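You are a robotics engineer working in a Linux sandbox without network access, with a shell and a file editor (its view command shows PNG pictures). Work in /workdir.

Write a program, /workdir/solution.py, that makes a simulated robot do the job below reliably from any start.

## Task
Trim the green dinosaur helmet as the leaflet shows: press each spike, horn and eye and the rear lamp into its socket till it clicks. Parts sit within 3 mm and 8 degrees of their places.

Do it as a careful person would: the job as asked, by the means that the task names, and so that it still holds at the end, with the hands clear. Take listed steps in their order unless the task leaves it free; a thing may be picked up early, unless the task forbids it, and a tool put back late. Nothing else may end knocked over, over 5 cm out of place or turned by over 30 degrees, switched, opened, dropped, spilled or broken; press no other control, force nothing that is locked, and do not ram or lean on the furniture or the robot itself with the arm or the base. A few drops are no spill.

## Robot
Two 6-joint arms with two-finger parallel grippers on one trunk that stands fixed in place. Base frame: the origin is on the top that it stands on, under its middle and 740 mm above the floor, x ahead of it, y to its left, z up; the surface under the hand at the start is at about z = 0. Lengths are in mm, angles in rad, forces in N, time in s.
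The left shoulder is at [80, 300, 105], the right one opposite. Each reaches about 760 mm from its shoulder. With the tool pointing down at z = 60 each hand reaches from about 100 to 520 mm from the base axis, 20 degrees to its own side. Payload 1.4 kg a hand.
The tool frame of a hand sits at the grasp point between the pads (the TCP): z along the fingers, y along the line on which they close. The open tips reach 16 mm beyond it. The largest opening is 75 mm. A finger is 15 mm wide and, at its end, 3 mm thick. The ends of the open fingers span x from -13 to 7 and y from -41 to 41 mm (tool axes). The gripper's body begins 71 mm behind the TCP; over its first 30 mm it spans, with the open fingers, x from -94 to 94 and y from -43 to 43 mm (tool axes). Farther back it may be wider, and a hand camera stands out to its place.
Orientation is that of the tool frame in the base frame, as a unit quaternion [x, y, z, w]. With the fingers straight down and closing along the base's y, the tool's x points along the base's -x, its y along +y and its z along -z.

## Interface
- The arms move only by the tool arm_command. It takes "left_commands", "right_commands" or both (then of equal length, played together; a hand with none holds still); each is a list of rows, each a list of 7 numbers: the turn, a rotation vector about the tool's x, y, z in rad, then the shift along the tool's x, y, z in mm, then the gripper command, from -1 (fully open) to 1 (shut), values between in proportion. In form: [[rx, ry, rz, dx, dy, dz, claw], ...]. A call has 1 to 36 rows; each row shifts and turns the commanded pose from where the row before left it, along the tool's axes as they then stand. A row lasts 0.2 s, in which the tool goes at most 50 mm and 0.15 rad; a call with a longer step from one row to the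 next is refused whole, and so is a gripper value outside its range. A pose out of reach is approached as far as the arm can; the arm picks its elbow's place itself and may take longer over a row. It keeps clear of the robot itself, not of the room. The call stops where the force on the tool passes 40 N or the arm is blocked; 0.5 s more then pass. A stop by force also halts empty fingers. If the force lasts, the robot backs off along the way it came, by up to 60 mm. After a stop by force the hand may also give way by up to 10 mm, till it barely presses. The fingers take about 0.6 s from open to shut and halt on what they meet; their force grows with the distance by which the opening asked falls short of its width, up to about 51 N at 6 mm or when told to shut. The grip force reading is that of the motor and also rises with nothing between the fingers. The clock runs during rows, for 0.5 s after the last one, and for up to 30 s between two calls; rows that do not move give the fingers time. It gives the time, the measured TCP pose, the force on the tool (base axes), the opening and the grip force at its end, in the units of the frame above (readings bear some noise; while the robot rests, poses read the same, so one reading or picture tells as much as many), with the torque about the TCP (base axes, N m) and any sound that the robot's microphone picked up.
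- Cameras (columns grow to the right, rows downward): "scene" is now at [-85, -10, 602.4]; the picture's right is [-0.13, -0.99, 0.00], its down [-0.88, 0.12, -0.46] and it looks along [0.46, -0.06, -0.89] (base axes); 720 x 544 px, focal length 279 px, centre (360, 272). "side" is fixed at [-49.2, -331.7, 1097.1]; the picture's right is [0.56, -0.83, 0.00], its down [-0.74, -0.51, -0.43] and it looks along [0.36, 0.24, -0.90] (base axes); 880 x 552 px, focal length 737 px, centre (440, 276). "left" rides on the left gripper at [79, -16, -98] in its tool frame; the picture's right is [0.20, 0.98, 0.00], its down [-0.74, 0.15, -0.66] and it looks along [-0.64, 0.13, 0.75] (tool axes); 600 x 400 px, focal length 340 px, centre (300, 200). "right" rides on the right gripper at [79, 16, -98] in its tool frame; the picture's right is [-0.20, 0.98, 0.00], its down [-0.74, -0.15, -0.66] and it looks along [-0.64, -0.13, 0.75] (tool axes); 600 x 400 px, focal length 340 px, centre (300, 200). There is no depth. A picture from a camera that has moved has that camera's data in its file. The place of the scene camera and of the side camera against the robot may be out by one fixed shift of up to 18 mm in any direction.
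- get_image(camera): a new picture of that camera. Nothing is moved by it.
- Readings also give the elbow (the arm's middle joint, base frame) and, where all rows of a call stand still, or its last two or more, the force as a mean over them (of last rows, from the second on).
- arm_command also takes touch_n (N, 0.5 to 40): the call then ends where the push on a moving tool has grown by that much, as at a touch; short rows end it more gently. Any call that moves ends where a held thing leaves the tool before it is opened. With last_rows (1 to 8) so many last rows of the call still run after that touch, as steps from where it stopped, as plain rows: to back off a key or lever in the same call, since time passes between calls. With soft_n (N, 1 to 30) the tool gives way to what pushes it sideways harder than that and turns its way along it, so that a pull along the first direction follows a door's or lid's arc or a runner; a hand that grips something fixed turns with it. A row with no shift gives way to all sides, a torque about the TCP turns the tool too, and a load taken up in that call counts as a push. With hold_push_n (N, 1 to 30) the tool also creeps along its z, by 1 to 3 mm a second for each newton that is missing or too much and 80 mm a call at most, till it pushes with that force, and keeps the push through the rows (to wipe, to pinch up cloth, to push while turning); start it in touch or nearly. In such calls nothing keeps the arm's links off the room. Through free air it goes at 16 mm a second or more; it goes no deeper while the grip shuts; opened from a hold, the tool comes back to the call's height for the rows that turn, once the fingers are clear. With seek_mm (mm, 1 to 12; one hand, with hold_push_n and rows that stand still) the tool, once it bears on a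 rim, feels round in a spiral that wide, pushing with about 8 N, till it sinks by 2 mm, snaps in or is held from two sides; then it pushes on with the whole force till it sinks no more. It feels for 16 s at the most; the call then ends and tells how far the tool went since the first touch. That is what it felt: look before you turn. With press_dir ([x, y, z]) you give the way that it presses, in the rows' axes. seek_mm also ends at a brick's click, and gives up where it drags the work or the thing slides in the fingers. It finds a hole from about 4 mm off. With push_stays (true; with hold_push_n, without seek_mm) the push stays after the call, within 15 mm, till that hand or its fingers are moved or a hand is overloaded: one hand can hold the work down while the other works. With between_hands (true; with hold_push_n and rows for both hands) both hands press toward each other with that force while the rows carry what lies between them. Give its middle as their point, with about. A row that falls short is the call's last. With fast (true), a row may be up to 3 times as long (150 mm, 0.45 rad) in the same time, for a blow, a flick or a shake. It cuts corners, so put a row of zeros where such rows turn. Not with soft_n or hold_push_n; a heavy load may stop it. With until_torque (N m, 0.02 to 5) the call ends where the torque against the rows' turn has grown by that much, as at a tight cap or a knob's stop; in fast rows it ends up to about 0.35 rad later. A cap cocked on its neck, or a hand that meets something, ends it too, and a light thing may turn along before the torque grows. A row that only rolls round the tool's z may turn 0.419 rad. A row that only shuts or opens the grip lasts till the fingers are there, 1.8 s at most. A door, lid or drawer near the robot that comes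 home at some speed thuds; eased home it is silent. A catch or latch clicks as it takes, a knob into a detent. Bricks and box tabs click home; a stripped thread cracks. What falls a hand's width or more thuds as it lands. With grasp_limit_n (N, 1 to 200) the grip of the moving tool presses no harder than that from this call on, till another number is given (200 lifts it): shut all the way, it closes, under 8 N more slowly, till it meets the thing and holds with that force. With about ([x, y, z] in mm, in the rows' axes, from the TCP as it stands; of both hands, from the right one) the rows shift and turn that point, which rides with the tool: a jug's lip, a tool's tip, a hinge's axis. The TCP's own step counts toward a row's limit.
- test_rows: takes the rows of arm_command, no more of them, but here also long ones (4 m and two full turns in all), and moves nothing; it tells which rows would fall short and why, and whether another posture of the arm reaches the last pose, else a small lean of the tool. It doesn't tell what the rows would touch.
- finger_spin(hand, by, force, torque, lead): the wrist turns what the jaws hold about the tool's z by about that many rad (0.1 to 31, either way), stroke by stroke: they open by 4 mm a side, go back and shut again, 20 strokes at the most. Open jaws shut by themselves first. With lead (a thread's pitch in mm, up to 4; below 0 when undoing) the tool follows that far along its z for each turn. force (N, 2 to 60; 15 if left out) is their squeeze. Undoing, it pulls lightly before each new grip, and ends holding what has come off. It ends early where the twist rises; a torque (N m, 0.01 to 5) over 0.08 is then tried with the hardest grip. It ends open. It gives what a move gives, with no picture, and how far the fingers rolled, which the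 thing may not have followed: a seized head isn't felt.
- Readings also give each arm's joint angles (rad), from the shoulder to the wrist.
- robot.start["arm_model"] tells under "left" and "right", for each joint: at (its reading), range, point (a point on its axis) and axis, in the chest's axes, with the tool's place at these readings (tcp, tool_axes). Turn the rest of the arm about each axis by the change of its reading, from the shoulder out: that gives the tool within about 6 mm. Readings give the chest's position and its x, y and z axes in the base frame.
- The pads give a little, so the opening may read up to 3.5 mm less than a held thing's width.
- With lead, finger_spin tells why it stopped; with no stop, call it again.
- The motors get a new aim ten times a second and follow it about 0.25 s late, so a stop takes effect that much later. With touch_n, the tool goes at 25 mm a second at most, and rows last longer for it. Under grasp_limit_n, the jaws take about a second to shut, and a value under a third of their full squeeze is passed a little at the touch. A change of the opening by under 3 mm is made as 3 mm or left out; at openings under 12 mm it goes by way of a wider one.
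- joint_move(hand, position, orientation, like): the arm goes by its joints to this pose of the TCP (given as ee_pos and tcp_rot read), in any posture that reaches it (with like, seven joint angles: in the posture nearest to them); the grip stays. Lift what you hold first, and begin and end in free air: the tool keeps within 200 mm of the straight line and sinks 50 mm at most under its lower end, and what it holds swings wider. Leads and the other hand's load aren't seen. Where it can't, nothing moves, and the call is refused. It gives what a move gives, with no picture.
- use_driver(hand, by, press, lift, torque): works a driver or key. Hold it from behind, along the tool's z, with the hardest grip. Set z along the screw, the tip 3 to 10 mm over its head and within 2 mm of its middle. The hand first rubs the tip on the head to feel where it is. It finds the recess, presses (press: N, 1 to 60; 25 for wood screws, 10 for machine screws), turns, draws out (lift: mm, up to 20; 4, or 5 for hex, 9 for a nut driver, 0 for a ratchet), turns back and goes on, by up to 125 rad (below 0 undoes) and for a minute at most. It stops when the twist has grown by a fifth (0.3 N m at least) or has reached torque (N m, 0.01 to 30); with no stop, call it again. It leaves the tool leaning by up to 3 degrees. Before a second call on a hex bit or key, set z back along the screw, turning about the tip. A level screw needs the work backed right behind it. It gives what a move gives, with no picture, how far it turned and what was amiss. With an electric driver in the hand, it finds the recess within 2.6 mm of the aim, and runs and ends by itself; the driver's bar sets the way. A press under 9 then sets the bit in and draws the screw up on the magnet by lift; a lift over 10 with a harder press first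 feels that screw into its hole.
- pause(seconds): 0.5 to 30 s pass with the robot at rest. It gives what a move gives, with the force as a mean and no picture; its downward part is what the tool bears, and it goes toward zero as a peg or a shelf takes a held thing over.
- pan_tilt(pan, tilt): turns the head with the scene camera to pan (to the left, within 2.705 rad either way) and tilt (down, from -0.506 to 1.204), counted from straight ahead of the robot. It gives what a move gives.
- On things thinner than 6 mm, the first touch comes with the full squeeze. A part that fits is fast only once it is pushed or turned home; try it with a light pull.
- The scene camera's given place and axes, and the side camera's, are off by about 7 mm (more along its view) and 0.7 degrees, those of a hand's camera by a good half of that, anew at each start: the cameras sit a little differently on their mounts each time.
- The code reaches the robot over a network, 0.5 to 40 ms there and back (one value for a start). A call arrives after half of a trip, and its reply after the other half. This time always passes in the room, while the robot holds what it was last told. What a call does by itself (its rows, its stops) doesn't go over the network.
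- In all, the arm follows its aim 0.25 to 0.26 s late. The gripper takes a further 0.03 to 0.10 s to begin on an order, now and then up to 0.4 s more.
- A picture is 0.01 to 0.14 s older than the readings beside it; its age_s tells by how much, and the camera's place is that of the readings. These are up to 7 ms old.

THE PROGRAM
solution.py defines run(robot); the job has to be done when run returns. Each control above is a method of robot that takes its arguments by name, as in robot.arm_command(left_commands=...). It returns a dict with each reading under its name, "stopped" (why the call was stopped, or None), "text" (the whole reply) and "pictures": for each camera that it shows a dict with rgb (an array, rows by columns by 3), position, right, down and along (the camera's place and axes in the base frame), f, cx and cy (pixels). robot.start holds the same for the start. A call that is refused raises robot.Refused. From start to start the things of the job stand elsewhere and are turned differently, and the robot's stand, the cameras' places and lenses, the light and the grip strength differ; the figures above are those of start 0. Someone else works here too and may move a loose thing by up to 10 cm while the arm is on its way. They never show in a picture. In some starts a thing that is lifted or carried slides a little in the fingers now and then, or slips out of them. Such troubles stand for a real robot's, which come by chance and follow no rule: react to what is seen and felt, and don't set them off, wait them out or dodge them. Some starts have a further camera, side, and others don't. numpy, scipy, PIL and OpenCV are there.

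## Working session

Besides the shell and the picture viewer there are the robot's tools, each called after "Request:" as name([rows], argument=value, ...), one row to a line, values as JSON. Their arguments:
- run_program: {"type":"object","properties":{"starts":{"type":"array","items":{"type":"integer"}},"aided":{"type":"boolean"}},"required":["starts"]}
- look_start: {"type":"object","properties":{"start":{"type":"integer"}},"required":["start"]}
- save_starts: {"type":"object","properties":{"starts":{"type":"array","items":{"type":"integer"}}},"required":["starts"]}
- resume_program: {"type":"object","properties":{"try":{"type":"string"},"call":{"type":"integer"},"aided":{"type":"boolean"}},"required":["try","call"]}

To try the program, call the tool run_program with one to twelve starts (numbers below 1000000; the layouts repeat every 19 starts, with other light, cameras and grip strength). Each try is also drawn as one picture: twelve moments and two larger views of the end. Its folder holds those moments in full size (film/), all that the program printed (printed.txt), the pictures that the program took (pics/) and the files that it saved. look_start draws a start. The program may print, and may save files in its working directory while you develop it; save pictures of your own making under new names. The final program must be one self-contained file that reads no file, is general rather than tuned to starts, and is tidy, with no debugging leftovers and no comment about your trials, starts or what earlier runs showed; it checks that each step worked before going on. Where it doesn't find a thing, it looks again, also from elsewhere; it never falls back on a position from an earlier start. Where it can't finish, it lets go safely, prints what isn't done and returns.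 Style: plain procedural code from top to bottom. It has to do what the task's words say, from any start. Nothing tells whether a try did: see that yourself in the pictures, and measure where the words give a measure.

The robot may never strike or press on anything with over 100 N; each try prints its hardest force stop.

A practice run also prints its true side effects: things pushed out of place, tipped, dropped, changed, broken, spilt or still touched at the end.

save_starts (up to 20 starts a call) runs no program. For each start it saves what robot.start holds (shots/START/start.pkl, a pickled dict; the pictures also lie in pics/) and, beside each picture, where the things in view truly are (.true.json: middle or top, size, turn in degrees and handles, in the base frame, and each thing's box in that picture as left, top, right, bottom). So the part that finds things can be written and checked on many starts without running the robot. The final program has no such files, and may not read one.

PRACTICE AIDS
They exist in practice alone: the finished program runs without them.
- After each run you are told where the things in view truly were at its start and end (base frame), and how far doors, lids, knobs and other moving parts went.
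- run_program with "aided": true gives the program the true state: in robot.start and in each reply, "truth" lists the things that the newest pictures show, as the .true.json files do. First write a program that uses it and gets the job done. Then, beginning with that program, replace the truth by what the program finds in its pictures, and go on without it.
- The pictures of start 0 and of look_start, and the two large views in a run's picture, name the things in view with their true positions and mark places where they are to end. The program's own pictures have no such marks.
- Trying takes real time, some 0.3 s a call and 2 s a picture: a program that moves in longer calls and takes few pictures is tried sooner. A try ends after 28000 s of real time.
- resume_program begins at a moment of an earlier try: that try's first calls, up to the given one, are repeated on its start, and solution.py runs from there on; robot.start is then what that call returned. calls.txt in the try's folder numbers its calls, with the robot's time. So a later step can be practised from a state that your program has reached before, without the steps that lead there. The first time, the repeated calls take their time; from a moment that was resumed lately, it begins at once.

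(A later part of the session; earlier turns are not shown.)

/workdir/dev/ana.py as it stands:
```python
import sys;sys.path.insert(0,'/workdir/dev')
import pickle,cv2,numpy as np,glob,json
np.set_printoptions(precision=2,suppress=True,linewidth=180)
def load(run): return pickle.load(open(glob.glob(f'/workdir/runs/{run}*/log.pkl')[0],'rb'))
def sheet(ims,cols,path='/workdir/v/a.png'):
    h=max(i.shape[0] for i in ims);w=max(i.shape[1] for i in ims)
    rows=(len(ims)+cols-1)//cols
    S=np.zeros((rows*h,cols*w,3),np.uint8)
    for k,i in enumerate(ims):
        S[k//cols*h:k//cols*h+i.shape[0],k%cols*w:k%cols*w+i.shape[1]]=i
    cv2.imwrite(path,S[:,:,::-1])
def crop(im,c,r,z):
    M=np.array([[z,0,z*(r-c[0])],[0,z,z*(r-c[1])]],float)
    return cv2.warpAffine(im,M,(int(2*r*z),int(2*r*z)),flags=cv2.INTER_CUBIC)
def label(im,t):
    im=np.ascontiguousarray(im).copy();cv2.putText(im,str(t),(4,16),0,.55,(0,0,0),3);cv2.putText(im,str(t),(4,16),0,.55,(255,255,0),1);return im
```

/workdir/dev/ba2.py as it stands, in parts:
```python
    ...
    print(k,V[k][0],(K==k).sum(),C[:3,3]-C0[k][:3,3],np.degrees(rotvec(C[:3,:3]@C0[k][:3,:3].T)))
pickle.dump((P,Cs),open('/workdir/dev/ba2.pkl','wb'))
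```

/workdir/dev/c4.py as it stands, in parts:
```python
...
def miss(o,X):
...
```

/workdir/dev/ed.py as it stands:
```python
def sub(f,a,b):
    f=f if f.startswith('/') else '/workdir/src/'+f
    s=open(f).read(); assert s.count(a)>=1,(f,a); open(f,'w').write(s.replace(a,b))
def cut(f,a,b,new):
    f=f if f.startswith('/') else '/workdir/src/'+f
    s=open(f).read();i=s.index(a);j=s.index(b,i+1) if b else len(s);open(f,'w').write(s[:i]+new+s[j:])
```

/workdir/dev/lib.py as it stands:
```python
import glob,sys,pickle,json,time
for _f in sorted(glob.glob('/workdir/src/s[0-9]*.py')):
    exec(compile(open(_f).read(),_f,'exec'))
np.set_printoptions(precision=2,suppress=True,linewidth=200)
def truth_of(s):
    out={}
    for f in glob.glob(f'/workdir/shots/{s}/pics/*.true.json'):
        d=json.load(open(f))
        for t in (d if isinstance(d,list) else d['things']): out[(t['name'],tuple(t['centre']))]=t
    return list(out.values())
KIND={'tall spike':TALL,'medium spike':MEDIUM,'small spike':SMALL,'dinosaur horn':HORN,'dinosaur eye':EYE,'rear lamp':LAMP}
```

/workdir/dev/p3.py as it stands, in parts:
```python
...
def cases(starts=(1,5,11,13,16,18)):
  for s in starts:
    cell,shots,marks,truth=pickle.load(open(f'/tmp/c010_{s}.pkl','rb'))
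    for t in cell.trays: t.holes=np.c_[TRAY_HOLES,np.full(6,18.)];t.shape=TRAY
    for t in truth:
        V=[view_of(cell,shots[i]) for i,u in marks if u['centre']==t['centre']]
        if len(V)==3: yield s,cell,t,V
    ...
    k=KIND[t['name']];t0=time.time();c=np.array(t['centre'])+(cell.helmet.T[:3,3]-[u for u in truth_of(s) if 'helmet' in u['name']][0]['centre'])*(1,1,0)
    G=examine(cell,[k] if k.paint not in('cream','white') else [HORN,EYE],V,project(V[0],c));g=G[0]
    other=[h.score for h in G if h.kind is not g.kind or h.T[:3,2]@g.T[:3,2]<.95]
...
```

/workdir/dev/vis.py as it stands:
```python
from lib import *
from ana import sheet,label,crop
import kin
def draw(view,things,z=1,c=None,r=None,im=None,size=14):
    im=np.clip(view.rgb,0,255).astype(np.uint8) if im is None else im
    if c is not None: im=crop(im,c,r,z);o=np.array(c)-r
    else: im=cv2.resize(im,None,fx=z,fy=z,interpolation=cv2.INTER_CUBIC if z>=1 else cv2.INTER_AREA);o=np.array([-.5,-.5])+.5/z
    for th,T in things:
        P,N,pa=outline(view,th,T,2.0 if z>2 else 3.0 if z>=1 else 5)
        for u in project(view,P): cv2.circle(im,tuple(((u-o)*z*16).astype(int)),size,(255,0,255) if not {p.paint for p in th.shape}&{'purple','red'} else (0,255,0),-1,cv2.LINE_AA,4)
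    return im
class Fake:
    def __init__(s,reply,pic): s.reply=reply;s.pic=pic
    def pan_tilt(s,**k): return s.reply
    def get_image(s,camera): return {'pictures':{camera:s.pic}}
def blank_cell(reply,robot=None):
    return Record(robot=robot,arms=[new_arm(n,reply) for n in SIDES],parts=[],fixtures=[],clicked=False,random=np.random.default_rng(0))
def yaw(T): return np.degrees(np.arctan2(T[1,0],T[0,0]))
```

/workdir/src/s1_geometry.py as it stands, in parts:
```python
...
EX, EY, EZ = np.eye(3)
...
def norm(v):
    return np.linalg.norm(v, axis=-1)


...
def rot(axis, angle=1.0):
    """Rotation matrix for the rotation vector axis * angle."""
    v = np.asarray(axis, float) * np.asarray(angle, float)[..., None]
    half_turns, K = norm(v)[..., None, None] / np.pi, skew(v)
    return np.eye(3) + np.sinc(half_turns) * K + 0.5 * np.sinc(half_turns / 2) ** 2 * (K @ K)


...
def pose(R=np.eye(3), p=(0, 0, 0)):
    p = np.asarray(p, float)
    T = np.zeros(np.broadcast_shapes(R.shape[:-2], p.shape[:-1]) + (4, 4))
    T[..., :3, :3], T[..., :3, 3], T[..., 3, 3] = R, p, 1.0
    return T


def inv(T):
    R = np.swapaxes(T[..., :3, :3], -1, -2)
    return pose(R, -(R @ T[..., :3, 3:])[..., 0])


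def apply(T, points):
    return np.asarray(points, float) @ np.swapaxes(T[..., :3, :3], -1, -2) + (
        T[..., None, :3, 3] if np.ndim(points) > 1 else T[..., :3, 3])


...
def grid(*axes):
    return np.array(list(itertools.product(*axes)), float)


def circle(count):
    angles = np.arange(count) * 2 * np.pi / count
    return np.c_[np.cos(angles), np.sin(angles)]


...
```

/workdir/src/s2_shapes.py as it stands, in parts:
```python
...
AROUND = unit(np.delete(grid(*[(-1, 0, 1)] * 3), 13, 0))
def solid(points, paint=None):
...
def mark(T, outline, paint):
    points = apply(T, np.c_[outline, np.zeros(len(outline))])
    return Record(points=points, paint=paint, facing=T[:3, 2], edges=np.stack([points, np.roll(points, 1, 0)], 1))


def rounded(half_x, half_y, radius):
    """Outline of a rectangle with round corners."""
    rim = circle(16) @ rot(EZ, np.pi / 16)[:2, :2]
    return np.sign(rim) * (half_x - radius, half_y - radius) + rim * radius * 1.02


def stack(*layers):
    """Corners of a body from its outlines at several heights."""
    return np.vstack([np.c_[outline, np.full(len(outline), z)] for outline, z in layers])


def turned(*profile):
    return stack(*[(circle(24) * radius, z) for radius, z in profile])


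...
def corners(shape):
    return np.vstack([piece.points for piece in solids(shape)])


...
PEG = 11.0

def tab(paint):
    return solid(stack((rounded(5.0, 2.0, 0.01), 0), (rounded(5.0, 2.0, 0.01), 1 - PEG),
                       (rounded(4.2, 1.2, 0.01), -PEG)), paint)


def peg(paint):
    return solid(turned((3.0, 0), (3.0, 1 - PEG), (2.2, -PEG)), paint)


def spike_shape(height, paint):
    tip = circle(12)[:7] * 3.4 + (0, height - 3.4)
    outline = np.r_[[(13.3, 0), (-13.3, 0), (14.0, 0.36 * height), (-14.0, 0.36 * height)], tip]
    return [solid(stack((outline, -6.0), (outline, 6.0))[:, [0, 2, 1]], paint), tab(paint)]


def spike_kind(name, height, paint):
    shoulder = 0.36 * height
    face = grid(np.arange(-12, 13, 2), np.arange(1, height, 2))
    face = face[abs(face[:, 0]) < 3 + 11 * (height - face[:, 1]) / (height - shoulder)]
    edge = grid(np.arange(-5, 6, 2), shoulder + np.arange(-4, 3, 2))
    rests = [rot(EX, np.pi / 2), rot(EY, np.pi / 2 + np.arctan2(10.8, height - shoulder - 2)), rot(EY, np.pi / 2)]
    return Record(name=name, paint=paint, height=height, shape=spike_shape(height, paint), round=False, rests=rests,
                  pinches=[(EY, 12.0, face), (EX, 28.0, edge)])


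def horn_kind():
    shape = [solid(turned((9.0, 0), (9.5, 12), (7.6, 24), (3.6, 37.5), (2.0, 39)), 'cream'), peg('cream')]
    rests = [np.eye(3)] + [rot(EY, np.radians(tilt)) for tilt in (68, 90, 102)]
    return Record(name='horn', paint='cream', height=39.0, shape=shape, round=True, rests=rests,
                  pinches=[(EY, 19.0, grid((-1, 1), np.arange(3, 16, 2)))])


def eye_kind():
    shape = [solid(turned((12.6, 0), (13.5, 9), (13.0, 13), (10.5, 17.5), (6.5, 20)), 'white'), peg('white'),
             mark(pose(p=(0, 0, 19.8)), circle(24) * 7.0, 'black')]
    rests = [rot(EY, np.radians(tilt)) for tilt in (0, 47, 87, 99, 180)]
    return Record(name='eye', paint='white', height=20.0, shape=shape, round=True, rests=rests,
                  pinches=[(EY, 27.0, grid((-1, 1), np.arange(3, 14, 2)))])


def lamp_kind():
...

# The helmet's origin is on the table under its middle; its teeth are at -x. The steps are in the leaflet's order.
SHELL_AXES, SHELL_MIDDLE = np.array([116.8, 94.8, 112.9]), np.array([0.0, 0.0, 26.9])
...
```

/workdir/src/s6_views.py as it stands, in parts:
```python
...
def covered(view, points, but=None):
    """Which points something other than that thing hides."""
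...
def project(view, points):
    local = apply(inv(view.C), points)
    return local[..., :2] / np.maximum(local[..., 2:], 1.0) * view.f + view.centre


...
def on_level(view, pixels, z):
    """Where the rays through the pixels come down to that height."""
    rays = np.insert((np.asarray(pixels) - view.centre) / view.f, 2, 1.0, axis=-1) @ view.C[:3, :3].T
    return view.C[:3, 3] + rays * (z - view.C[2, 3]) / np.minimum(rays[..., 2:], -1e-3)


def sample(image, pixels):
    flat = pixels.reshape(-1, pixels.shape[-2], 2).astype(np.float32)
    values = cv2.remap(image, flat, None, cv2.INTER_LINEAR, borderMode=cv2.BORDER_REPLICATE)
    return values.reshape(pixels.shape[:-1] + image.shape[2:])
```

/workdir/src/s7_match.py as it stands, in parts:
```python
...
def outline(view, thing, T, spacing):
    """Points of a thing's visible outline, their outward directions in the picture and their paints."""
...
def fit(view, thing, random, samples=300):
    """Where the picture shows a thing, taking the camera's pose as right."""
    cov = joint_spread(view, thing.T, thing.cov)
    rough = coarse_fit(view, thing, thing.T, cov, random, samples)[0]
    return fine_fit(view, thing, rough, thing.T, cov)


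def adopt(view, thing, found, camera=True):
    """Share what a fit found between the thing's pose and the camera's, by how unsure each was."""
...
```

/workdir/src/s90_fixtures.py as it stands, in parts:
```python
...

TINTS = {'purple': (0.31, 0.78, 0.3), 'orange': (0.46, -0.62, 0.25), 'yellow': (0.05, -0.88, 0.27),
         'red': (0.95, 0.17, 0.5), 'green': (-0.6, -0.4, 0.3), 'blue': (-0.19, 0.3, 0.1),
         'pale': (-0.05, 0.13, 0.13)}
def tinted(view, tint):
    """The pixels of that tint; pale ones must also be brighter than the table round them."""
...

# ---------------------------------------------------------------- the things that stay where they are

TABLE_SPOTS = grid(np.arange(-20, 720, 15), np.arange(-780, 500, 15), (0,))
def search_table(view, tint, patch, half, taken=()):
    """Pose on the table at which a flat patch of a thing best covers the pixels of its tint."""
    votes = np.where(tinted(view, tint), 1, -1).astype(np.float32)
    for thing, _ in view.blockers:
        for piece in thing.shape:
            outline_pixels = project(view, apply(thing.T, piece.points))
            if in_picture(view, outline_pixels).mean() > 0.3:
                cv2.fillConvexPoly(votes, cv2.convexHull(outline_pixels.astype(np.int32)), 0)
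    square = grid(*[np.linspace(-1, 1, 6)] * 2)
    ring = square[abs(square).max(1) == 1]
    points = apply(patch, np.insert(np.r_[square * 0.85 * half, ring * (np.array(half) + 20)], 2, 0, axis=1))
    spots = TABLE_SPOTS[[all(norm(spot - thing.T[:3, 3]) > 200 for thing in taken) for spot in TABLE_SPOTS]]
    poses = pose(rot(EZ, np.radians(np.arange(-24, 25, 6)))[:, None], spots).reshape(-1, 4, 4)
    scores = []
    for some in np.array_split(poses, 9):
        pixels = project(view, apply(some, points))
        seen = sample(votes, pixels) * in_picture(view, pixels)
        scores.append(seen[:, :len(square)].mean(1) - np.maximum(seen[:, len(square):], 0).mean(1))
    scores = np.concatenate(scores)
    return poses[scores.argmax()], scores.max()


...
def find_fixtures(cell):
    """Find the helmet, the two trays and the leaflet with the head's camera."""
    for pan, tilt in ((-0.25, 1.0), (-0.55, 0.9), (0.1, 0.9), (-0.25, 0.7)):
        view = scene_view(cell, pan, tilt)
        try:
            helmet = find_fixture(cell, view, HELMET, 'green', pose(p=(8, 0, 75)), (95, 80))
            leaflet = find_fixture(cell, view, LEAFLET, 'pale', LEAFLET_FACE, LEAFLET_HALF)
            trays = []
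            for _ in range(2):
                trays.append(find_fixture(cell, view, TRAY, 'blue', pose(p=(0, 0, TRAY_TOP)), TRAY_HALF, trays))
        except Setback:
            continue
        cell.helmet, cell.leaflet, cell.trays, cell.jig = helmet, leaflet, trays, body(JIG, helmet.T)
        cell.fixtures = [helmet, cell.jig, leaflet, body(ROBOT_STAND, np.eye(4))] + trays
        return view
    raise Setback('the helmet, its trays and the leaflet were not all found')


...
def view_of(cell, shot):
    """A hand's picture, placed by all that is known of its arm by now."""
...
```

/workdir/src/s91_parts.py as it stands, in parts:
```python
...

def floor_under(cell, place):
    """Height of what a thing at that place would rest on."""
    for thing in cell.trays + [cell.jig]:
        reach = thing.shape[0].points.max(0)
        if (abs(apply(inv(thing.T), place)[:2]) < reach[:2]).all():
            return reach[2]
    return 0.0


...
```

View /workdir/start0/pics/000_side.png

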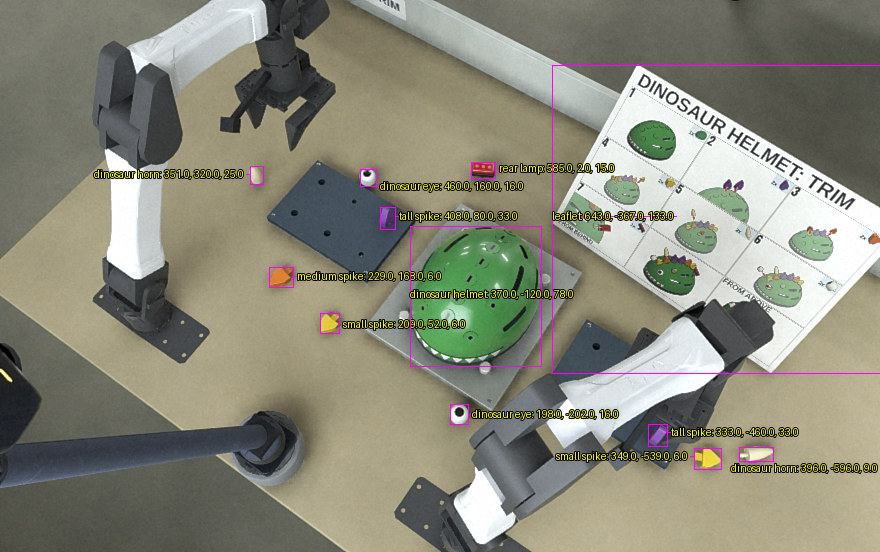

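```bash
cd /workdir; cat > /tmp/e.py <<'EOF'
import sys;sys.path.insert(0,'/workdir/dev')
from ed import *
cut('s2_shapes.py',"def tab(paint):","# The helmet's origin",'''def tab(paint):
    return solid(stack((rounded(5.0, 1.8, 0.01), 0), (rounded(5.0, 1.8, 0.01), 1 - PEG),
                       (rounded(4.4, 1.2, 0.01), -PEG)), paint)


def peg(paint):
    return solid(turned((2.85, 0), (2.85, 1 - PEG), (2.2, -PEG)), paint)


def slab(half_x, half_y, bottom, top, bevel, paint):
    wide, narrow = rounded(half_x, half_y, 3.1), rounded(half_x - bevel, half_y - bevel, 2.1)
    return solid(stack((narrow, bottom), (wide, bottom + bevel), (wide, top - bevel), (narrow, top)), paint)


def pinch(turn, width, across, along, firm=True):
    """Two opposite faces: their turn about the peg, their distance and the points at which pads may bear."""
    return Record(R=rot(EZ, turn), width=width, face=grid(across, along), firm=firm)


def part_kind(name, tint, height, shape, rests, lying, pinches, is_round=False):
    """Rests are the attitudes in which a part may be found, lying those in which it may be put down."""
    points = corners(shape)
    return Record(name=name, tint=tint, height=height, shape=shape, rests=rests, lying=lying, pinches=pinches,
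                  round=is_round, probes=np.unique(points[(points @ AROUND.T).argmax(0)], axis=0), grips=None)


def spike_kind(name, paint, shoulder, height):
    def profile(inset):
        sides = grid((inset - 13.5, 13.5 - inset), (inset, shoulder))
        return np.r_[sides, circle(12)[:7] * (4.0 - inset) + (0, height - 4.0)]

    blade = stack((profile(0.7), -6.0), (profile(0), -5.3), (profile(0), 5.3), (profile(0.7), 6.0))[:, [0, 2, 1]]
    slant = np.arctan2(13.5, height - 4 - shoulder) - np.arcsin(4 / np.hypot(13.5, height - 4 - shoulder))
    faces = pinch(0.0, 12.0, np.arange(-12, 13, 2), np.arange(1, height, 2))
    faces.face = faces.face[abs(faces.face[:, 0]) < 12.6 - (faces.face[:, 1] - shoulder) * np.tan(slant)]
    edges = pinch(np.pi / 2, 27.0, np.arange(-5, 6, 2), np.arange(1.5, shoulder, 2), firm=False)
    rests = [rot(EX, np.pi / 2), rot(EY, np.pi / 2 + slant), rot(EY, np.pi / 2)]
    return part_kind(name, paint, height, [solid(blade, paint), tab(paint)], rests, rests[:1], [faces, edges])


def horn_kind():
    cone = turned((9.4, 0), (9.45, 15.4), (8.56, 20), (6.64, 28), (3.94, 35.5), (2.7, 38))
    rests = [rot(EY, np.radians(tilt)) for tilt in (0, 68, 90, 102)]
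    return part_kind('horn', 'pale', 38.0, [solid(cone, 'cream'), peg('cream')], rests, rests[2:3],
                     [pinch(0.0, 18.9, (-1, 1), np.arange(2, 16, 2))], is_round=True)


def eye_kind():
    ball = turned((13.25, 0), (13.4, 9), (13.04, 13), (11.22, 16.5), (8.0, 19.6))
    shape = [solid(ball, 'white'), peg('white'), mark(pose(p=(0, 0, 19.2)), circle(24) * 7.05, 'black')]
    rests = [rot(EY, np.radians(tilt)) for tilt in (0, 47, 91, 99, 180)]
    return part_kind('eye', 'pale', 19.6, shape, rests, rests[2:3],
                     [pinch(0.0, 26.7, (-1, 1), np.arange(2, 13, 2))], is_round=True)


def lamp_kind():
    shape = [slab(10.8, 20.6, 0, 8.7, 1.3, 'black'), slab(9.4, 19.1, 8.7, 17.2, 1.9, 'red'), tab('black')]
    rests = [np.eye(3), rot(EX, np.radians(28)), rot(EY, np.pi / 2), rot(EX, np.pi / 2), rot(EX, np.pi)]
    return part_kind('lamp', 'red', 17.2, shape, rests, rests[2:4],
                     [pinch(0.0, 41.2, np.arange(-7, 8, 2), np.arange(1, 10, 2)),
                      pinch(np.pi / 2, 21.6, np.arange(-9, 10, 2), np.arange(1, 10, 2))])


TALL, MEDIUM = spike_kind('tall spike', 'purple', 16.5, 40.2), spike_kind('medium spike', 'orange', 12.7, 32.5)
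SMALL, HORN, EYE, LAMP = spike_kind('small spike', 'yellow', 9.6, 25.5), horn_kind(), eye_kind(), lamp_kind()
KINDS = [TALL, MEDIUM, SMALL, HORN, EYE, LAMP]

''')
EOF
python /tmp/e.py; cd dev; ls /tmp/c010*; export OMP_NUM_THREADS=1; python p3.py a 1 5 11 13 16 18 2>&1 | grep -E "lamp|WRONG|Error|Trace"
```

```text
/tmp/c010_1.pkl
/tmp/c010_11.pkl
/tmp/c010_13.pkl
/tmp/c010_16.pkl
/tmp/c010_18.pkl
/tmp/c010_5.pkl
Traceback (most recent call last):
AttributeError: 'types.SimpleNamespace' object has no attribute 'paint'. Did you mean: 'tint'?
```

```bash
cd /workdir/dev; export OMP_NUM_THREADS=1; sed -i "s/k.paint not in('cream','white')/k.tint!='pale'/" p3.py; python p3.py a 1 5 11 13 16 18 > /tmp/o.txt 2>&1; grep -E "lamp|WRONG|Error|Trace" /tmp/o.txt; awk '{for(i=1;i<=NF;i++) if($i ~ /^0\.[0-9][0-9]$/){print $2,$3,$i,$(i+1);break}}' /tmp/o.txt | sort | awk '{k=$1" "$2; a[k]=a[k]" "$3"/"$4} END{for(k in a) print k,a[k]}'
```

```text
1 rear lamp   t  0/  0 y  -65/   25 0.75 0.42 [ 0. -0.  0.] 1.0s
11 rear lamp   t 90/ 90 y   -2/  174 0.63 0.35 [ 3. -1. -0.] 1.1s
13 rear lamp   t  0/  1 y    3/   93 0.71 0.39 [ 1. -3. -2.] 1.0s
16 rear lamp   t  0/  1 y  102/   11 0.79 0.55 [ 3. -4. -2.] 1.0s
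18 rear lamp   t  0/  1 y   41/  131 0.75 0.40 [ 2.  0. -1.] 1.1s
nosaur eye  0.70/0.47 0.78/0.61 0.79/0.66 0.81/0.65 0.83/0.46 0.84/0.72 0.85/0.77 0.85/0.78 0.86/0.78
rear lamp  0.63/0.35 0.71/0.39 0.75/0.40 0.75/0.42 0.79/0.55
dium spike  0.68/0.25 0.72/0.28 0.73/0.23 0.73/0.27 0.75/0.25 0.76/0.22 0.76/0.24 0.76/0.32 0.77/0.23 0.77/0.25 0.77/0.26
osaur horn  0.67/0.30 0.80/0.43 0.84/0.41 0.85/0.33 0.86/0.30 0.86/0.42 0.87/0.39 0.89/0.45 0.89/0.64
tall spike  0.66/0.20 0.67/0.21 0.67/0.22 0.68/0.21 0.68/0.22 0.68/0.25 0.69/0.23 0.69/0.28 0.69/0.30 0.72/0.31
mall spike  0.63/0.28 0.68/0.45 0.70/0.32 0.71/0.30 0.71/0.36 0.73/0.27 0.73/0.29 0.73/0.31 0.73/0.34 0.73/0.36
```

```bash
cd /workdir; cat > /tmp/e.py <<'EOF'
import sys;sys.path.insert(0,'/workdir/dev')
from ed import *
sub('s91_parts.py','''def floor_under(''','''def patches(view, tint):
    """Middles of the part-sized patches of a tint that no known thing accounts for."""
    mask = tinted(view, tint).astype(np.uint8)
    for part in view.parts:
        if part.T is not None and apply(inv(view.C), part.T[:3, 3])[2] > 60:
            pixels = project(view, apply(part.T, part.kind.probes))
            rim = cv2.convexHull(np.int32(pixels + 0.25 * (pixels - pixels.mean(0))))
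            cv2.fillConvexPoly(mask, rim, 0)
    _, _, stats, pixels = cv2.connectedComponentsWithStats(cv2.morphologyEx(mask, cv2.MORPH_OPEN, np.ones((2, 2))))
    places = on_level(view, pixels, 15.0)
    areas = stats[:, 4] * (apply(inv(view.C), places)[:, 2] / view.f) ** 2
    keep = (areas > 70) & (areas < 2500) & (stats[:, 4] > 10)
    keep &= ((places > TABLE_SPOTS[0] - 30) & (places < TABLE_SPOTS[-1] + 30)).all(1)
    return pixels[keep][~covered(view, on_level(view, pixels[keep], 22.0))]


def floor_under(''')
EOF
python /tmp/e.py; cat > dev/d1.py <<'EOF'
from vis import *
import collections
stat=collections.defaultdict(lambda:[0,0]);fp=collections.Counter();miss=[];fps=[]
for s in (1,5,11,13,16,18):
    cell,shots,marks,truth=pickle.load(open(f'/tmp/c010_{s}.pkl','rb'))
    off=(cell.helmet.T[:3,3]-[u for u in truth_of(s) if 'helmet' in u['name']][0]['centre'])*(1,1,0)
    P=[t for t in truth if t['name'] in KIND];seen=collections.Counter()
    for i in sorted(shots)[:22]:
        v=view_of(cell,shots[i])
        for tint in ('purple','orange','yellow','red','pale'):
            px=patches(v,tint);mine=[t for t in P if KIND[t['name']].tint==tint];C=np.array([t['centre'] for t in mine]).reshape(-1,3)+off
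            U=project(v,C);sc=norm(C-v.C[:3,3])/v.f;used=set()
            for t,c,u,k in zip(mine,C,U,sc):
                d=norm(px-u)*k;used|=set(np.flatnonzero(d<28))
                if covered(v,c+np.r_[np.eye(3),-np.eye(3)[:2]]*12).any() or k*v.f>600: continue
                ok=(d<28).any();stat[t['name']][0]+=ok;stat[t['name']][1]+=1;seen[t['name'],t['centre'][0]]+=ok
                if not ok: miss.append(label(crop(v.rgb.astype(np.uint8),u,35,1.5),f'{s} {t["name"][-5:]}'))
            for j in set(range(len(px)))-used: fp[tint]+=1;fps.append(label(crop(v.rgb.astype(np.uint8),px[j],35,1.5),f'{s} {tint}'))
    print(s,len(P),sorted(seen.values()))
print(dict(stat),fp);sheet(miss[:36]+fps[::max(1,len(fps)//36)][:36],12)
EOF
cd dev; OMP_NUM_THREADS=1 python d1.py
```

```text
1 11 [np.int64(1), np.int64(1), np.int64(3), np.int64(3), np.int64(4), np.int64(6), np.int64(6), np.int64(6), np.int64(9)]
5 11 [np.int64(0), np.int64(1), np.int64(1), np.int64(2), np.int64(2), np.int64(3), np.int64(3), np.int64(3), np.int64(5), np.int64(6), np.int64(7)]
11 11 [np.int64(1), np.int64(2), np.int64(3), np.int64(5), np.int64(5), np.int64(6), np.int64(9), np.int64(9), np.int64(9), np.int64(9)]
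13 11 [np.int64(1), np.int64(2), np.int64(2), np.int64(4), np.int64(4), np.int64(5), np.int64(6), np.int64(6), np.int64(7), np.int64(7), np.int64(8)]
16 11 [np.int64(1), np.int64(1), np.int64(2), np.int64(2), np.int64(4), np.int64(6), np.int64(6), np.int64(6), np.int64(6), np.int64(7), np.int64(8)]
18 11 [np.int64(1), np.int64(2), np.int64(3), np.int64(4), np.int64(4), np.int64(4), np.int64(5), np.int64(5), np.int64(5), np.int64(5), np.int64(6)]
{'dinosaur eye': [np.int64(49), 59], 'tall spike': [np.int64(61), 61], 'dinosaur horn': [np.int64(49), 61], 'small spike': [np.int64(51), 52], 'medium spike': [np.int64(43), 44], 'rear lamp': [np.int64(22), 22]} Counter({'pale': 373, 'red': 3, 'purple': 1})
```

View /workdir/v/a.png

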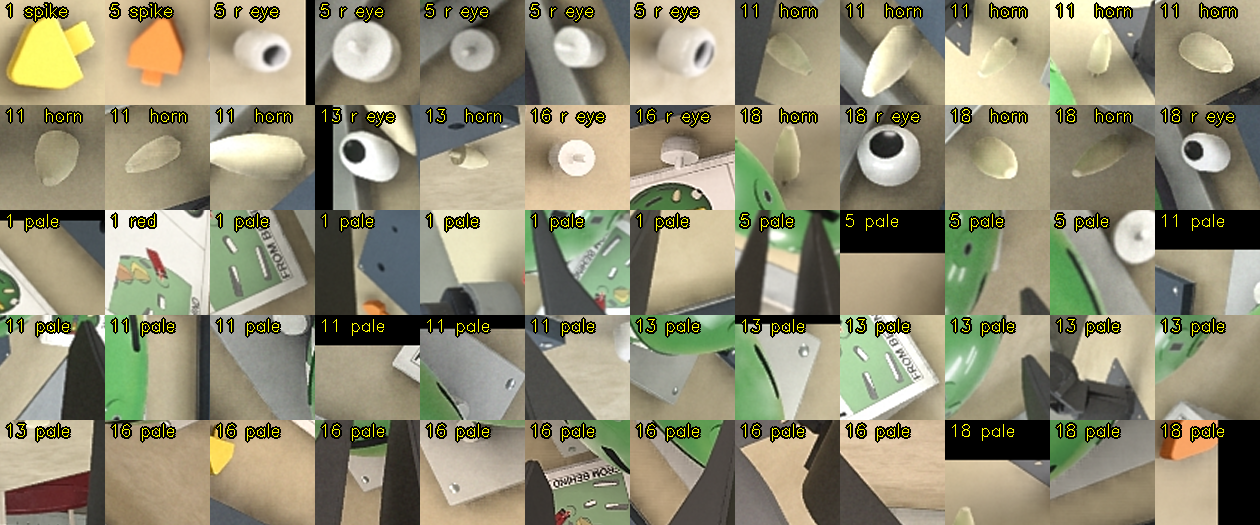

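```bash
cd /workdir; cat > dev/d2.py <<'EOF'
from vis import *
F={(s,tuple(t['centre'])):T for s,t,T,k,sc in pickle.load(open('/tmp/p3_a.pkl','rb'))}
ims=[]
for s in (1,5,11,13,16,18):
    cell,shots,marks,truth=pickle.load(open(f'/tmp/c010_{s}.pkl','rb'))
    R={'dinosaur horn':[],'dinosaur eye':[]}
    for i in sorted(shots)[:22]:
        v=view_of(cell,shots[i]);L=np.log(cv2.GaussianBlur(v.rgb,(0,0),1.)+8);X=np.dstack([L[...,0]-L[...,1],L[...,2]-L[...,1],L[...,1]])
        for t in truth:
            if t['name'] in R and (s,tuple(t['centre'])) in F:
                T=F[s,tuple(t['centre'])];k=KIND[t['name']];P=apply(T,k.shape[0].points)
                if covered(v,P).any(): continue
                U=project(v,P);m=np.zeros(X.shape[:2],np.uint8);c=U.mean(0)
                cv2.fillConvexPoly(m,cv2.convexHull(np.int32(c+2*(U-c))),2);cv2.fillConvexPoly(m,cv2.convexHull(np.int32(c+1.4*(U-c))),0);cv2.fillConvexPoly(m,cv2.convexHull(np.int32(c+.8*(U-c))),1)
                tb=(m==2)&(norm(X[...,:2]-(.09,-.22))<.11)&(X[...,2]>3.8)
                if tb.sum()>30: R[t['name']].append(np.r_[np.median(X[m==1],0)-np.median(X[tb],0),X[tb].std(0)])
    for n in R:
        if R[n]: print(s,n[-4:],len(R[n]),*[np.percentile(np.array(R[n])[:,j],[0,50,100]).round(3).tolist() for j in range(3)],np.median(R[n],0)[3:].round(3).tolist())
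EOF
cd dev; OMP_NUM_THREADS=1 python d2.py | sed 's/\([0-9]\.[0-9]\{3\}\)[0-9]*/\1/g'
```

```text
1 horn 1 [-0.021, -0.021, -0.021] [0.006, 0.006, 0.006] [0.08, 0.08, 0.08] [0.008, 0.017, 0.119]
1  eye 11 [-0.08, -0.065, -0.047] [0.144, 0.166, 0.196] [0.098, 0.227, 0.368] [0.004, 0.010, 0.136]
5 horn 4 [-0.083, -0.023, -0.007] [-0.005, 0.005, 0.068] [0.195, 0.262, 0.373] [0.004, 0.010, 0.043]
5  eye 4 [-0.055, -0.051, -0.034] [0.082, 0.136, 0.148] [-0.025, 0.149, 0.204] [0.006, 0.016, 0.112]
11 horn 11 [-0.055, -0.026, -0.02] [-0.023, 0.03, 0.082] [0.284, 0.54, 0.589] [0.009, 0.020, 0.126]
11  eye 3 [-0.06, -0.056, -0.049] [0.127, 0.164, 0.18] [0.12, 0.141, 0.227] [0.004, 0.013, 0.096]
13 horn 10 [-0.04, -0.035, -0.021] [0.013, 0.034, 0.066] [0.11, 0.456, 0.78] [0.008, 0.016, 0.218]
13  eye 8 [-0.074, -0.065, -0.054] [0.134, 0.169, 0.194] [0.251, 0.302, 0.493] [0.012, 0.017, 0.377]
16 horn 10 [-0.125, -0.041, 0.005] [-0.026, 0.02, 0.087] [-0.092, 0.122, 0.422] [0.004, 0.013, 0.115]
16  eye 12 [-0.112, -0.068, -0.04] [0.096, 0.166, 0.197] [-0.061, 0.277, 0.469] [0.007, 0.014, 0.138]
18 horn 4 [-0.026, -0.015, -0.008] [-0.006, 0.001, 0.017] [0.132, 0.152, 0.3] [0.004, 0.009, 0.046]
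18  eye 5 [-0.069, -0.06, -0.058] [0.151, 0.164, 0.178] [0.127, 0.225, 0.297] [0.004, 0.010, 0.107]
```

```bash
cd /workdir; cat > /tmp/e.py <<'EOF'
import sys;sys.path.insert(0,'/workdir/dev')
from ed import *
cut('s90_fixtures.py',"TINTS = {","# ---------------------------------------------------------------- the things that stay",'''TINTS = {'purple': (0.31, 0.78, 0.3), 'orange': (0.46, -0.62, 0.28), 'yellow': (0.05, -0.85, 0.3),
         'red': (0.95, 0.17, 0.5), 'green': (-0.6, -0.4, 0.3), 'blue': (-0.19, 0.3, 0.1),
         'paper': (-0.05, 0.13, 0.13), 'pale': (-0.05, 0.08, 0.17)}


def add_tints(view):
    red, green, blue = np.moveaxis(np.log(cv2.GaussianBlur(view.rgb, (0, 0), 0.8) + 8), 2, 0)
    tints = np.dstack([red - green, blue - green])
    table = (norm(tints - (0.09, -0.22)) < 0.11) & (green > 4.0)
    tints -= np.median(tints[table], 0) if table.sum() > 500 else (0.08, -0.2)
    weight = ((norm(tints) < 0.05) & table).astype(np.float32) + 1e-4
    redness, level = (cv2.blur(weight * layer, (101, 101)) / cv2.blur(weight, (101, 101))
                      for layer in (tints[..., 0], green))
    whiteness = np.clip(redness - tints[..., 0], 0, 0.06)
    window = np.ones((int(38 * view.f / view.C[2, 3]) | 1,) * 2)
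    relief = cv2.morphologyEx(np.maximum(green + 2.5 * whiteness, level - 0.5), cv2.MORPH_TOPHAT, window)
    view.layers.update(tints=tints, paper=green - level > 0.09, pale=(relief > 0.12) & (whiteness > 0.007))


def tinted(view, tint):
    """The pixels of that tint. Paper must also be brighter than the table, a pale part than what is round it."""
    if 'tints' not in view.layers:
        add_tints(view)
    if tint + ' pixels' not in view.layers:
        match = norm(view.layers['tints'] - TINTS[tint][:2]) < TINTS[tint][2]
        view.layers[tint + ' pixels'] = match & view.layers.get(tint, True)
    return view.layers[tint + ' pixels']


''')
sub('s90_fixtures.py',"LEAFLET, 'pale'","LEAFLET, 'paper'")
sub('s91_parts.py',"np.ones((2, 2))","np.ones((3, 3))")
EOF
python /tmp/e.py; cd dev; sed -i 's/sorted(seen.values())/[int(x) for x in sorted(seen.values())]/; s/+=ok/+=int(ok)/g' d1.py; OMP_NUM_THREADS=1 python d1.py
```

```text
1 11 [1, 1, 2, 4, 4, 6, 6, 6, 9]
5 11 [1, 1, 1, 1, 2, 2, 3, 3, 5, 6, 8]
11 11 [1, 3, 5, 5, 6, 8, 9, 9, 9, 9]
13 11 [1, 2, 3, 3, 4, 4, 5, 5, 5, 6, 7]
16 11 [1, 1, 2, 2, 4, 6, 6, 6, 6, 7, 9]
18 11 [1, 1, 2, 4, 4, 5, 5, 5, 5, 6, 6]
{'dinosaur eye': [43, 59], 'tall spike': [61, 61], 'dinosaur horn': [55, 61], 'small spike': [51, 52], 'medium spike': [43, 44], 'rear lamp': [22, 22]} Counter({'pale': 514, 'red': 2})
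```

View /workdir/v/a.png

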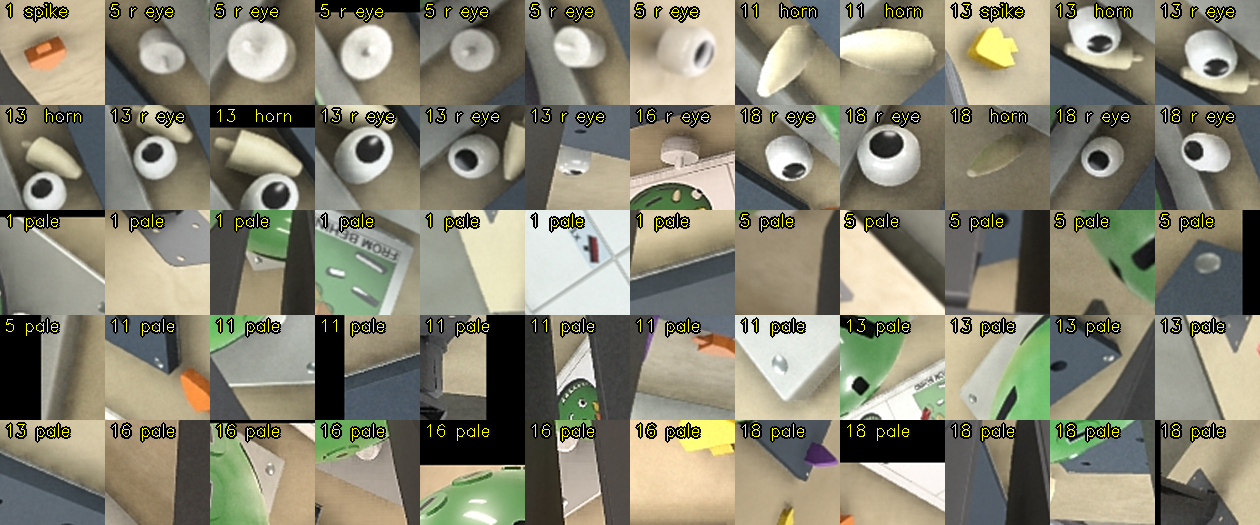

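```bash
cd /workdir; cat > /tmp/e.py <<'EOF'
import sys;sys.path.insert(0,'/workdir/dev')
from ed import *
cut('s90_fixtures.py',"    whiteness = np.clip","# ---------------------------------------------------------------- the things that stay",'''    whiteness = np.clip(redness - tints[..., 0], 0, 0.06)
    relief = cv2.morphologyEx(np.maximum(green + 2.5 * whiteness, level - 0.5), cv2.MORPH_TOPHAT, window(view, 40))
    view.layers.update(tints=tints, paper=green - level > 0.09,
                       pale=np.minimum(relief / 0.3, 1) * np.minimum(whiteness / 0.025, 1))


def window(view, size):
    """A square of pixels about that wide on the table."""
    return np.ones((int(size * view.f / (view.C[2, 3] + 40)) | 1,) * 2, np.uint8)


def tinted(view, tint):
    """How well each pixel has that tint. Paper must also be brighter than the table, a pale part than its rim."""
    if 'tints' not in view.layers:
        add_tints(view)
    match = norm(view.layers['tints'] - TINTS[tint][:2]) < TINTS[tint][2]
    return np.float32(match * view.layers.get(tint, 1))


''')
sub('s90_fixtures.py',"np.where(tinted(view, tint), 1, -1).astype(np.float32)","2 * tinted(view, tint) - 1")
cut('s91_parts.py',"def patches(","def floor_under(",'''def presence(view, tint):
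    """For each pixel, how much of a small part's area round it has the tint."""
    if ('presence', tint) not in view.layers:
        size = window(view, 13).shape
        view.layers['presence', tint] = cv2.blur(cv2.blur(tinted(view, tint), size), size).astype(np.float16)
    return view.layers['presence', tint].astype(np.float32)


def leads(cell, views, tint):
    """Places where a part of that tint may be, the likeliest first, each with the view and pixel that show it."""
    found = []
    for view in views:
        layer = presence(view, tint)
        rows, columns = np.nonzero((layer > 0.2) & (layer == cv2.dilate(layer, window(view, 22))))
        for pixel in np.c_[columns, rows][np.unique(np.c_[columns, rows] // 12, axis=0, return_index=True)[1]]:
            place = on_level(view, pixel, 16 + floor_under(cell, on_level(view, pixel, 34.0)))
            if (place > TABLE_SPOTS[0] - 40)[:2].all() and (place < TABLE_SPOTS[-1] + 40)[:2].all():
                found.append(Record(view=view, pixel=pixel, place=place))
    places = np.reshape([lead.place for lead in found], (-1, 3))
    votes, weights = np.zeros(len(found)), np.full(len(found), 0.5)
    for view in views if found else []:
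        seen = ~covered(Record(**{**vars(view), 'parts': ()}), places + 6 * EZ)
        weight = seen * np.minimum(400 / norm(places - view.C[:3, 3]), 1.0) ** 2
        votes += weight * sample(cv2.dilate(presence(view, tint), window(view, 12)), project(view, places))
        weights += weight
        for lead, visible in zip(found, seen):
            lead.hidden = not visible if lead.view is view else getattr(lead, 'hidden', False)
    for lead, vote in zip(found, votes / weights):
        lead.vote = vote * (0.4 if tint == 'pale' and lead.place[2] > 20 else 1.0)
    return sorted([lead for lead in found if not lead.hidden], key=lambda lead: -lead.vote)


''')
EOF
python /tmp/e.py; cat > dev/d1.py <<'EOF'
from vis import *
fps=[]
for s in (1,5,11,13,16,18):
    cell,shots,marks,truth=pickle.load(open(f'/tmp/c010_{s}.pkl','rb'))
    off=(cell.helmet.T[:3,3]-[u for u in truth_of(s) if 'helmet' in u['name']][0]['centre'])*(1,1,0)
    P=[t for t in truth if t['name'] in KIND];V=[view_of(cell,shots[i]) for i in sorted(shots)[:22]];t0=time.time()
    for tint in ('purple','orange','yellow','red','pale'):
        L=leads(cell,V,tint);done=[];out=[]
        mine=[t for t in P if KIND[t['name']].tint==tint];C=np.array([t['centre'] for t in mine]).reshape(-1,3)+off
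        for l in L:
            if any(norm(l.place-d)<22 for d in done): continue
            done.append(l.place);d=norm((C-l.place)[:,:2]);j=d.argmin()
            out.append(f"{mine[j]['name'][-4:] if tint=='pale' else ''}{j}:{l.vote:.2f}" if d[j]<25 else f'x{l.vote:.2f}')
            if d[j]>=25 and len(out)<8: fps.append(label(crop(l.view.rgb.astype(np.uint8),l.pixel,35,1.5),f'{s} {l.vote:.2f}'))
        print(s,tint,len(L),' '.join(out[:12]))
    print(time.time()-t0)
sheet(fps[:36],12)
EOF
cd dev; OMP_NUM_THREADS=1 python d1.py
```

```text
1 purple 14 0:0.83 1:0.80
1 orange 5 0:0.54 0:0.31 x0.17
1 yellow 15 1:0.88 0:0.67 0:0.34 x0.18
1 red 4 0:0.34 x0.11 x0.09 x0.04
1 pale 391 x0.89 x0.89 x0.88 x0.87 x0.87 x0.84 x0.83 x0.83 x0.82 x0.82  eye2:0.81 x0.81
2.181349754333496
5 purple 16 0:0.90 1:0.80
5 orange 26 1:0.76 0:0.39 x0.16
5 yellow 6 0:0.50 1:0.33 x0.13 x0.05
5 red 5 0:0.51
5 pale 365 x0.91  eye3:0.91 x0.89 x0.87 x0.86 x0.86 x0.86 x0.85 x0.85 x0.85 x0.84 x0.84
1.8395216464996338
11 purple 23 0:0.92 1:0.79
11 orange 15 0:0.77 1:0.53
11 yellow 14 0:0.77 1:0.56 x0.19
11 red 16 0:0.66
11 pale 328 x0.94 x0.91 x0.90 x0.90 x0.89 x0.87 x0.87 x0.84 x0.84 x0.83 x0.82 x0.82
1.7504076957702637
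13 purple 14 0:0.88 1:0.80
13 orange 10 1:0.61 0:0.60 1:0.41 x0.37 x0.26 x0.24
13 yellow 13 0:0.76 1:0.62 1:0.47 x0.28
13 red 7 0:0.73
13 pale 364 x0.87 x0.86 x0.85 x0.85 x0.85 x0.83  eye3:0.82 x0.82 x0.81 x0.81 x0.80 x0.79
1.6747322082519531
16 purple 12 0:0.81 1:0.80
16 orange 12 0:0.84 1:0.50 x0.13 x0.12
16 yellow 18 1:0.75 0:0.52 x0.29 0:0.17
16 red 6 0:0.50 0:0.36 x0.17 x0.10 x0.06
16 pale 414 x0.91 x0.91 x0.88  eye2:0.87 x0.87 x0.87 x0.86 x0.86 x0.86 x0.86 x0.85 x0.85
1.774787425994873
18 purple 11 0:0.89 1:0.80 0:0.31
18 orange 20 0:0.75 1:0.65 1:0.42 0:0.38 0:0.32 1:0.26
18 yellow 10 0:0.80 1:0.40 x0.31
18 red 7 0:0.73 0:0.29
18 pale 338 x0.93 x0.89 x0.88 x0.85 x0.84  eye3:0.84 x0.83 x0.83 x0.82 x0.82 x0.81 x0.81
1.7445003986358643
```

View /workdir/v/a.png

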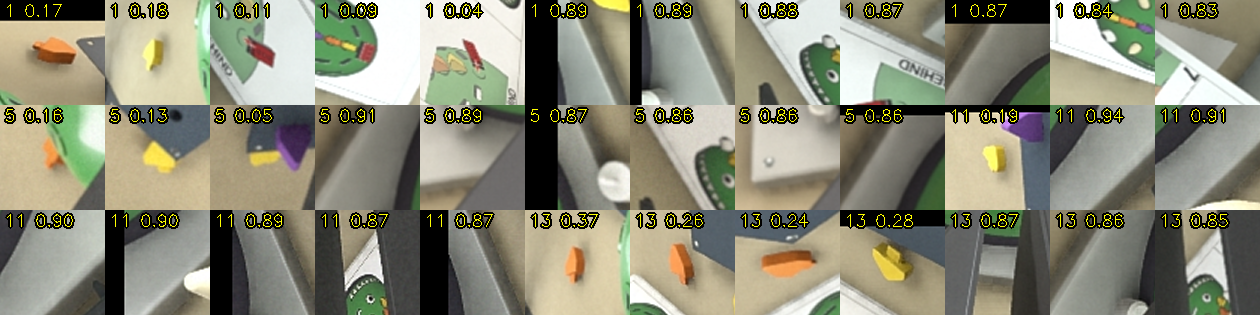

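```bash
cd /workdir; cat > dev/d3.py <<'EOF'
from vis import *
ims=[];top=[]
for s in (1,5,11,13,16,18):
    cell,shots,marks,truth=pickle.load(open(f'/tmp/c010_{s}.pkl','rb'))
    off=(cell.helmet.T[:3,3]-[u for u in truth_of(s) if 'helmet' in u['name']][0]['centre'])*(1,1,0)
    V=[view_of(cell,shots[i]) for i in sorted(shots)[:22]];L=cell.leaflet;tl=[u for u in truth_of(s) if 'leaflet' in u['name']][0]
    out=[(L.T[:2,3]-tl['centre'][:2]-off[:2]).round().tolist()]
    for v in sorted(V,key=lambda v:-len(outline(v,L,L.T,10)[0]))[:6]:
        f=fit(v,L,cell.random,600)
        if f.score>.45 and f.count>100: adopt(v,L,f,camera=False)
        out.append(f'{f.score:.2f}/{f.count}')
    print(s,*out,(L.T[:2,3]-tl['centre'][:2]-off[:2]).round(),round(yaw(L.T),1),tl['yaw'])
    # unwarped tray tops and post tops
    for thing,z,half in [(t,18,(72,108)) for t in cell.trays]+([(cell.jig,36,(130,108))] if s in(1,11,13) else []):
        G=grid(np.arange(half[0],-half[0],-1),np.arange(half[1],-half[1],-1),(z,));P=apply(thing.T,G);acc=[]
        for v in V:
            w=(~covered(v,P[::7]+EZ)).repeat(7)[:len(P)]
            if w.mean()>.15: acc.append(np.where(w[:,None],sample(v.rgb,project(v,P).reshape(2*half[0],-1,2)).reshape(-1,3),np.nan))
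        m=np.nan_to_num(np.nanmedian(acc,0)).reshape(2*half[0],-1,3)
        (ims if z==18 else top).append(label(np.clip(m*(1.8 if z==18 else 1),0,255).astype(np.uint8),f'{s} {len(acc)}'))
sheet(ims,6,'/workdir/v/a.png');sheet([cv2.resize(t,None,fx=2,fy=2) for t in top],3,'/workdir/v/b.png')
a=cv2.imread('/workdir/v/a.png');b=cv2.imread('/workdir/v/b.png');cv2.imwrite('/workdir/v/a.png',np.vstack([a,b]))
EOF
cd dev; OMP_NUM_THREADS=1 python d3.py 2>&1 | grep -v -i warn
```

```text
  m=np.nan_to_num(np.nanmedian(acc,0)).reshape(2*half[0],-1,3)
1 [38.0, -24.0] 0.82/122 0.88/124 0.79/108 0.84/103 0.84/116 0.81/105 [ 2. -2.] -1.5 -92.0
5 [1.0, 21.0] 0.84/121 0.75/126 0.78/106 0.86/114 0.79/82 0.72/110 [4. 0.] -3.9 -94.0
11 [-6.0, 7.0] 0.77/162 0.87/133 0.88/130 0.81/128 0.73/118 0.76/77 [ 1. -1.] -6.1 -96.0
13 [10.0, 0.0] 0.77/123 0.85/127 0.80/95 0.86/100 0.83/90 0.86/67 [6. 3.] -8.6 -99.0
16 [23.0, -19.0] 0.89/141 0.89/119 0.75/114 0.81/123 0.80/107 0.86/90 [ 1. -2.] -3.2 -93.0
18 [5.0, 11.0] 0.88/166 0.87/149 0.81/125 0.82/106 0.86/94 0.85/81 [ 1. -0.] 0.5 -89.0
```

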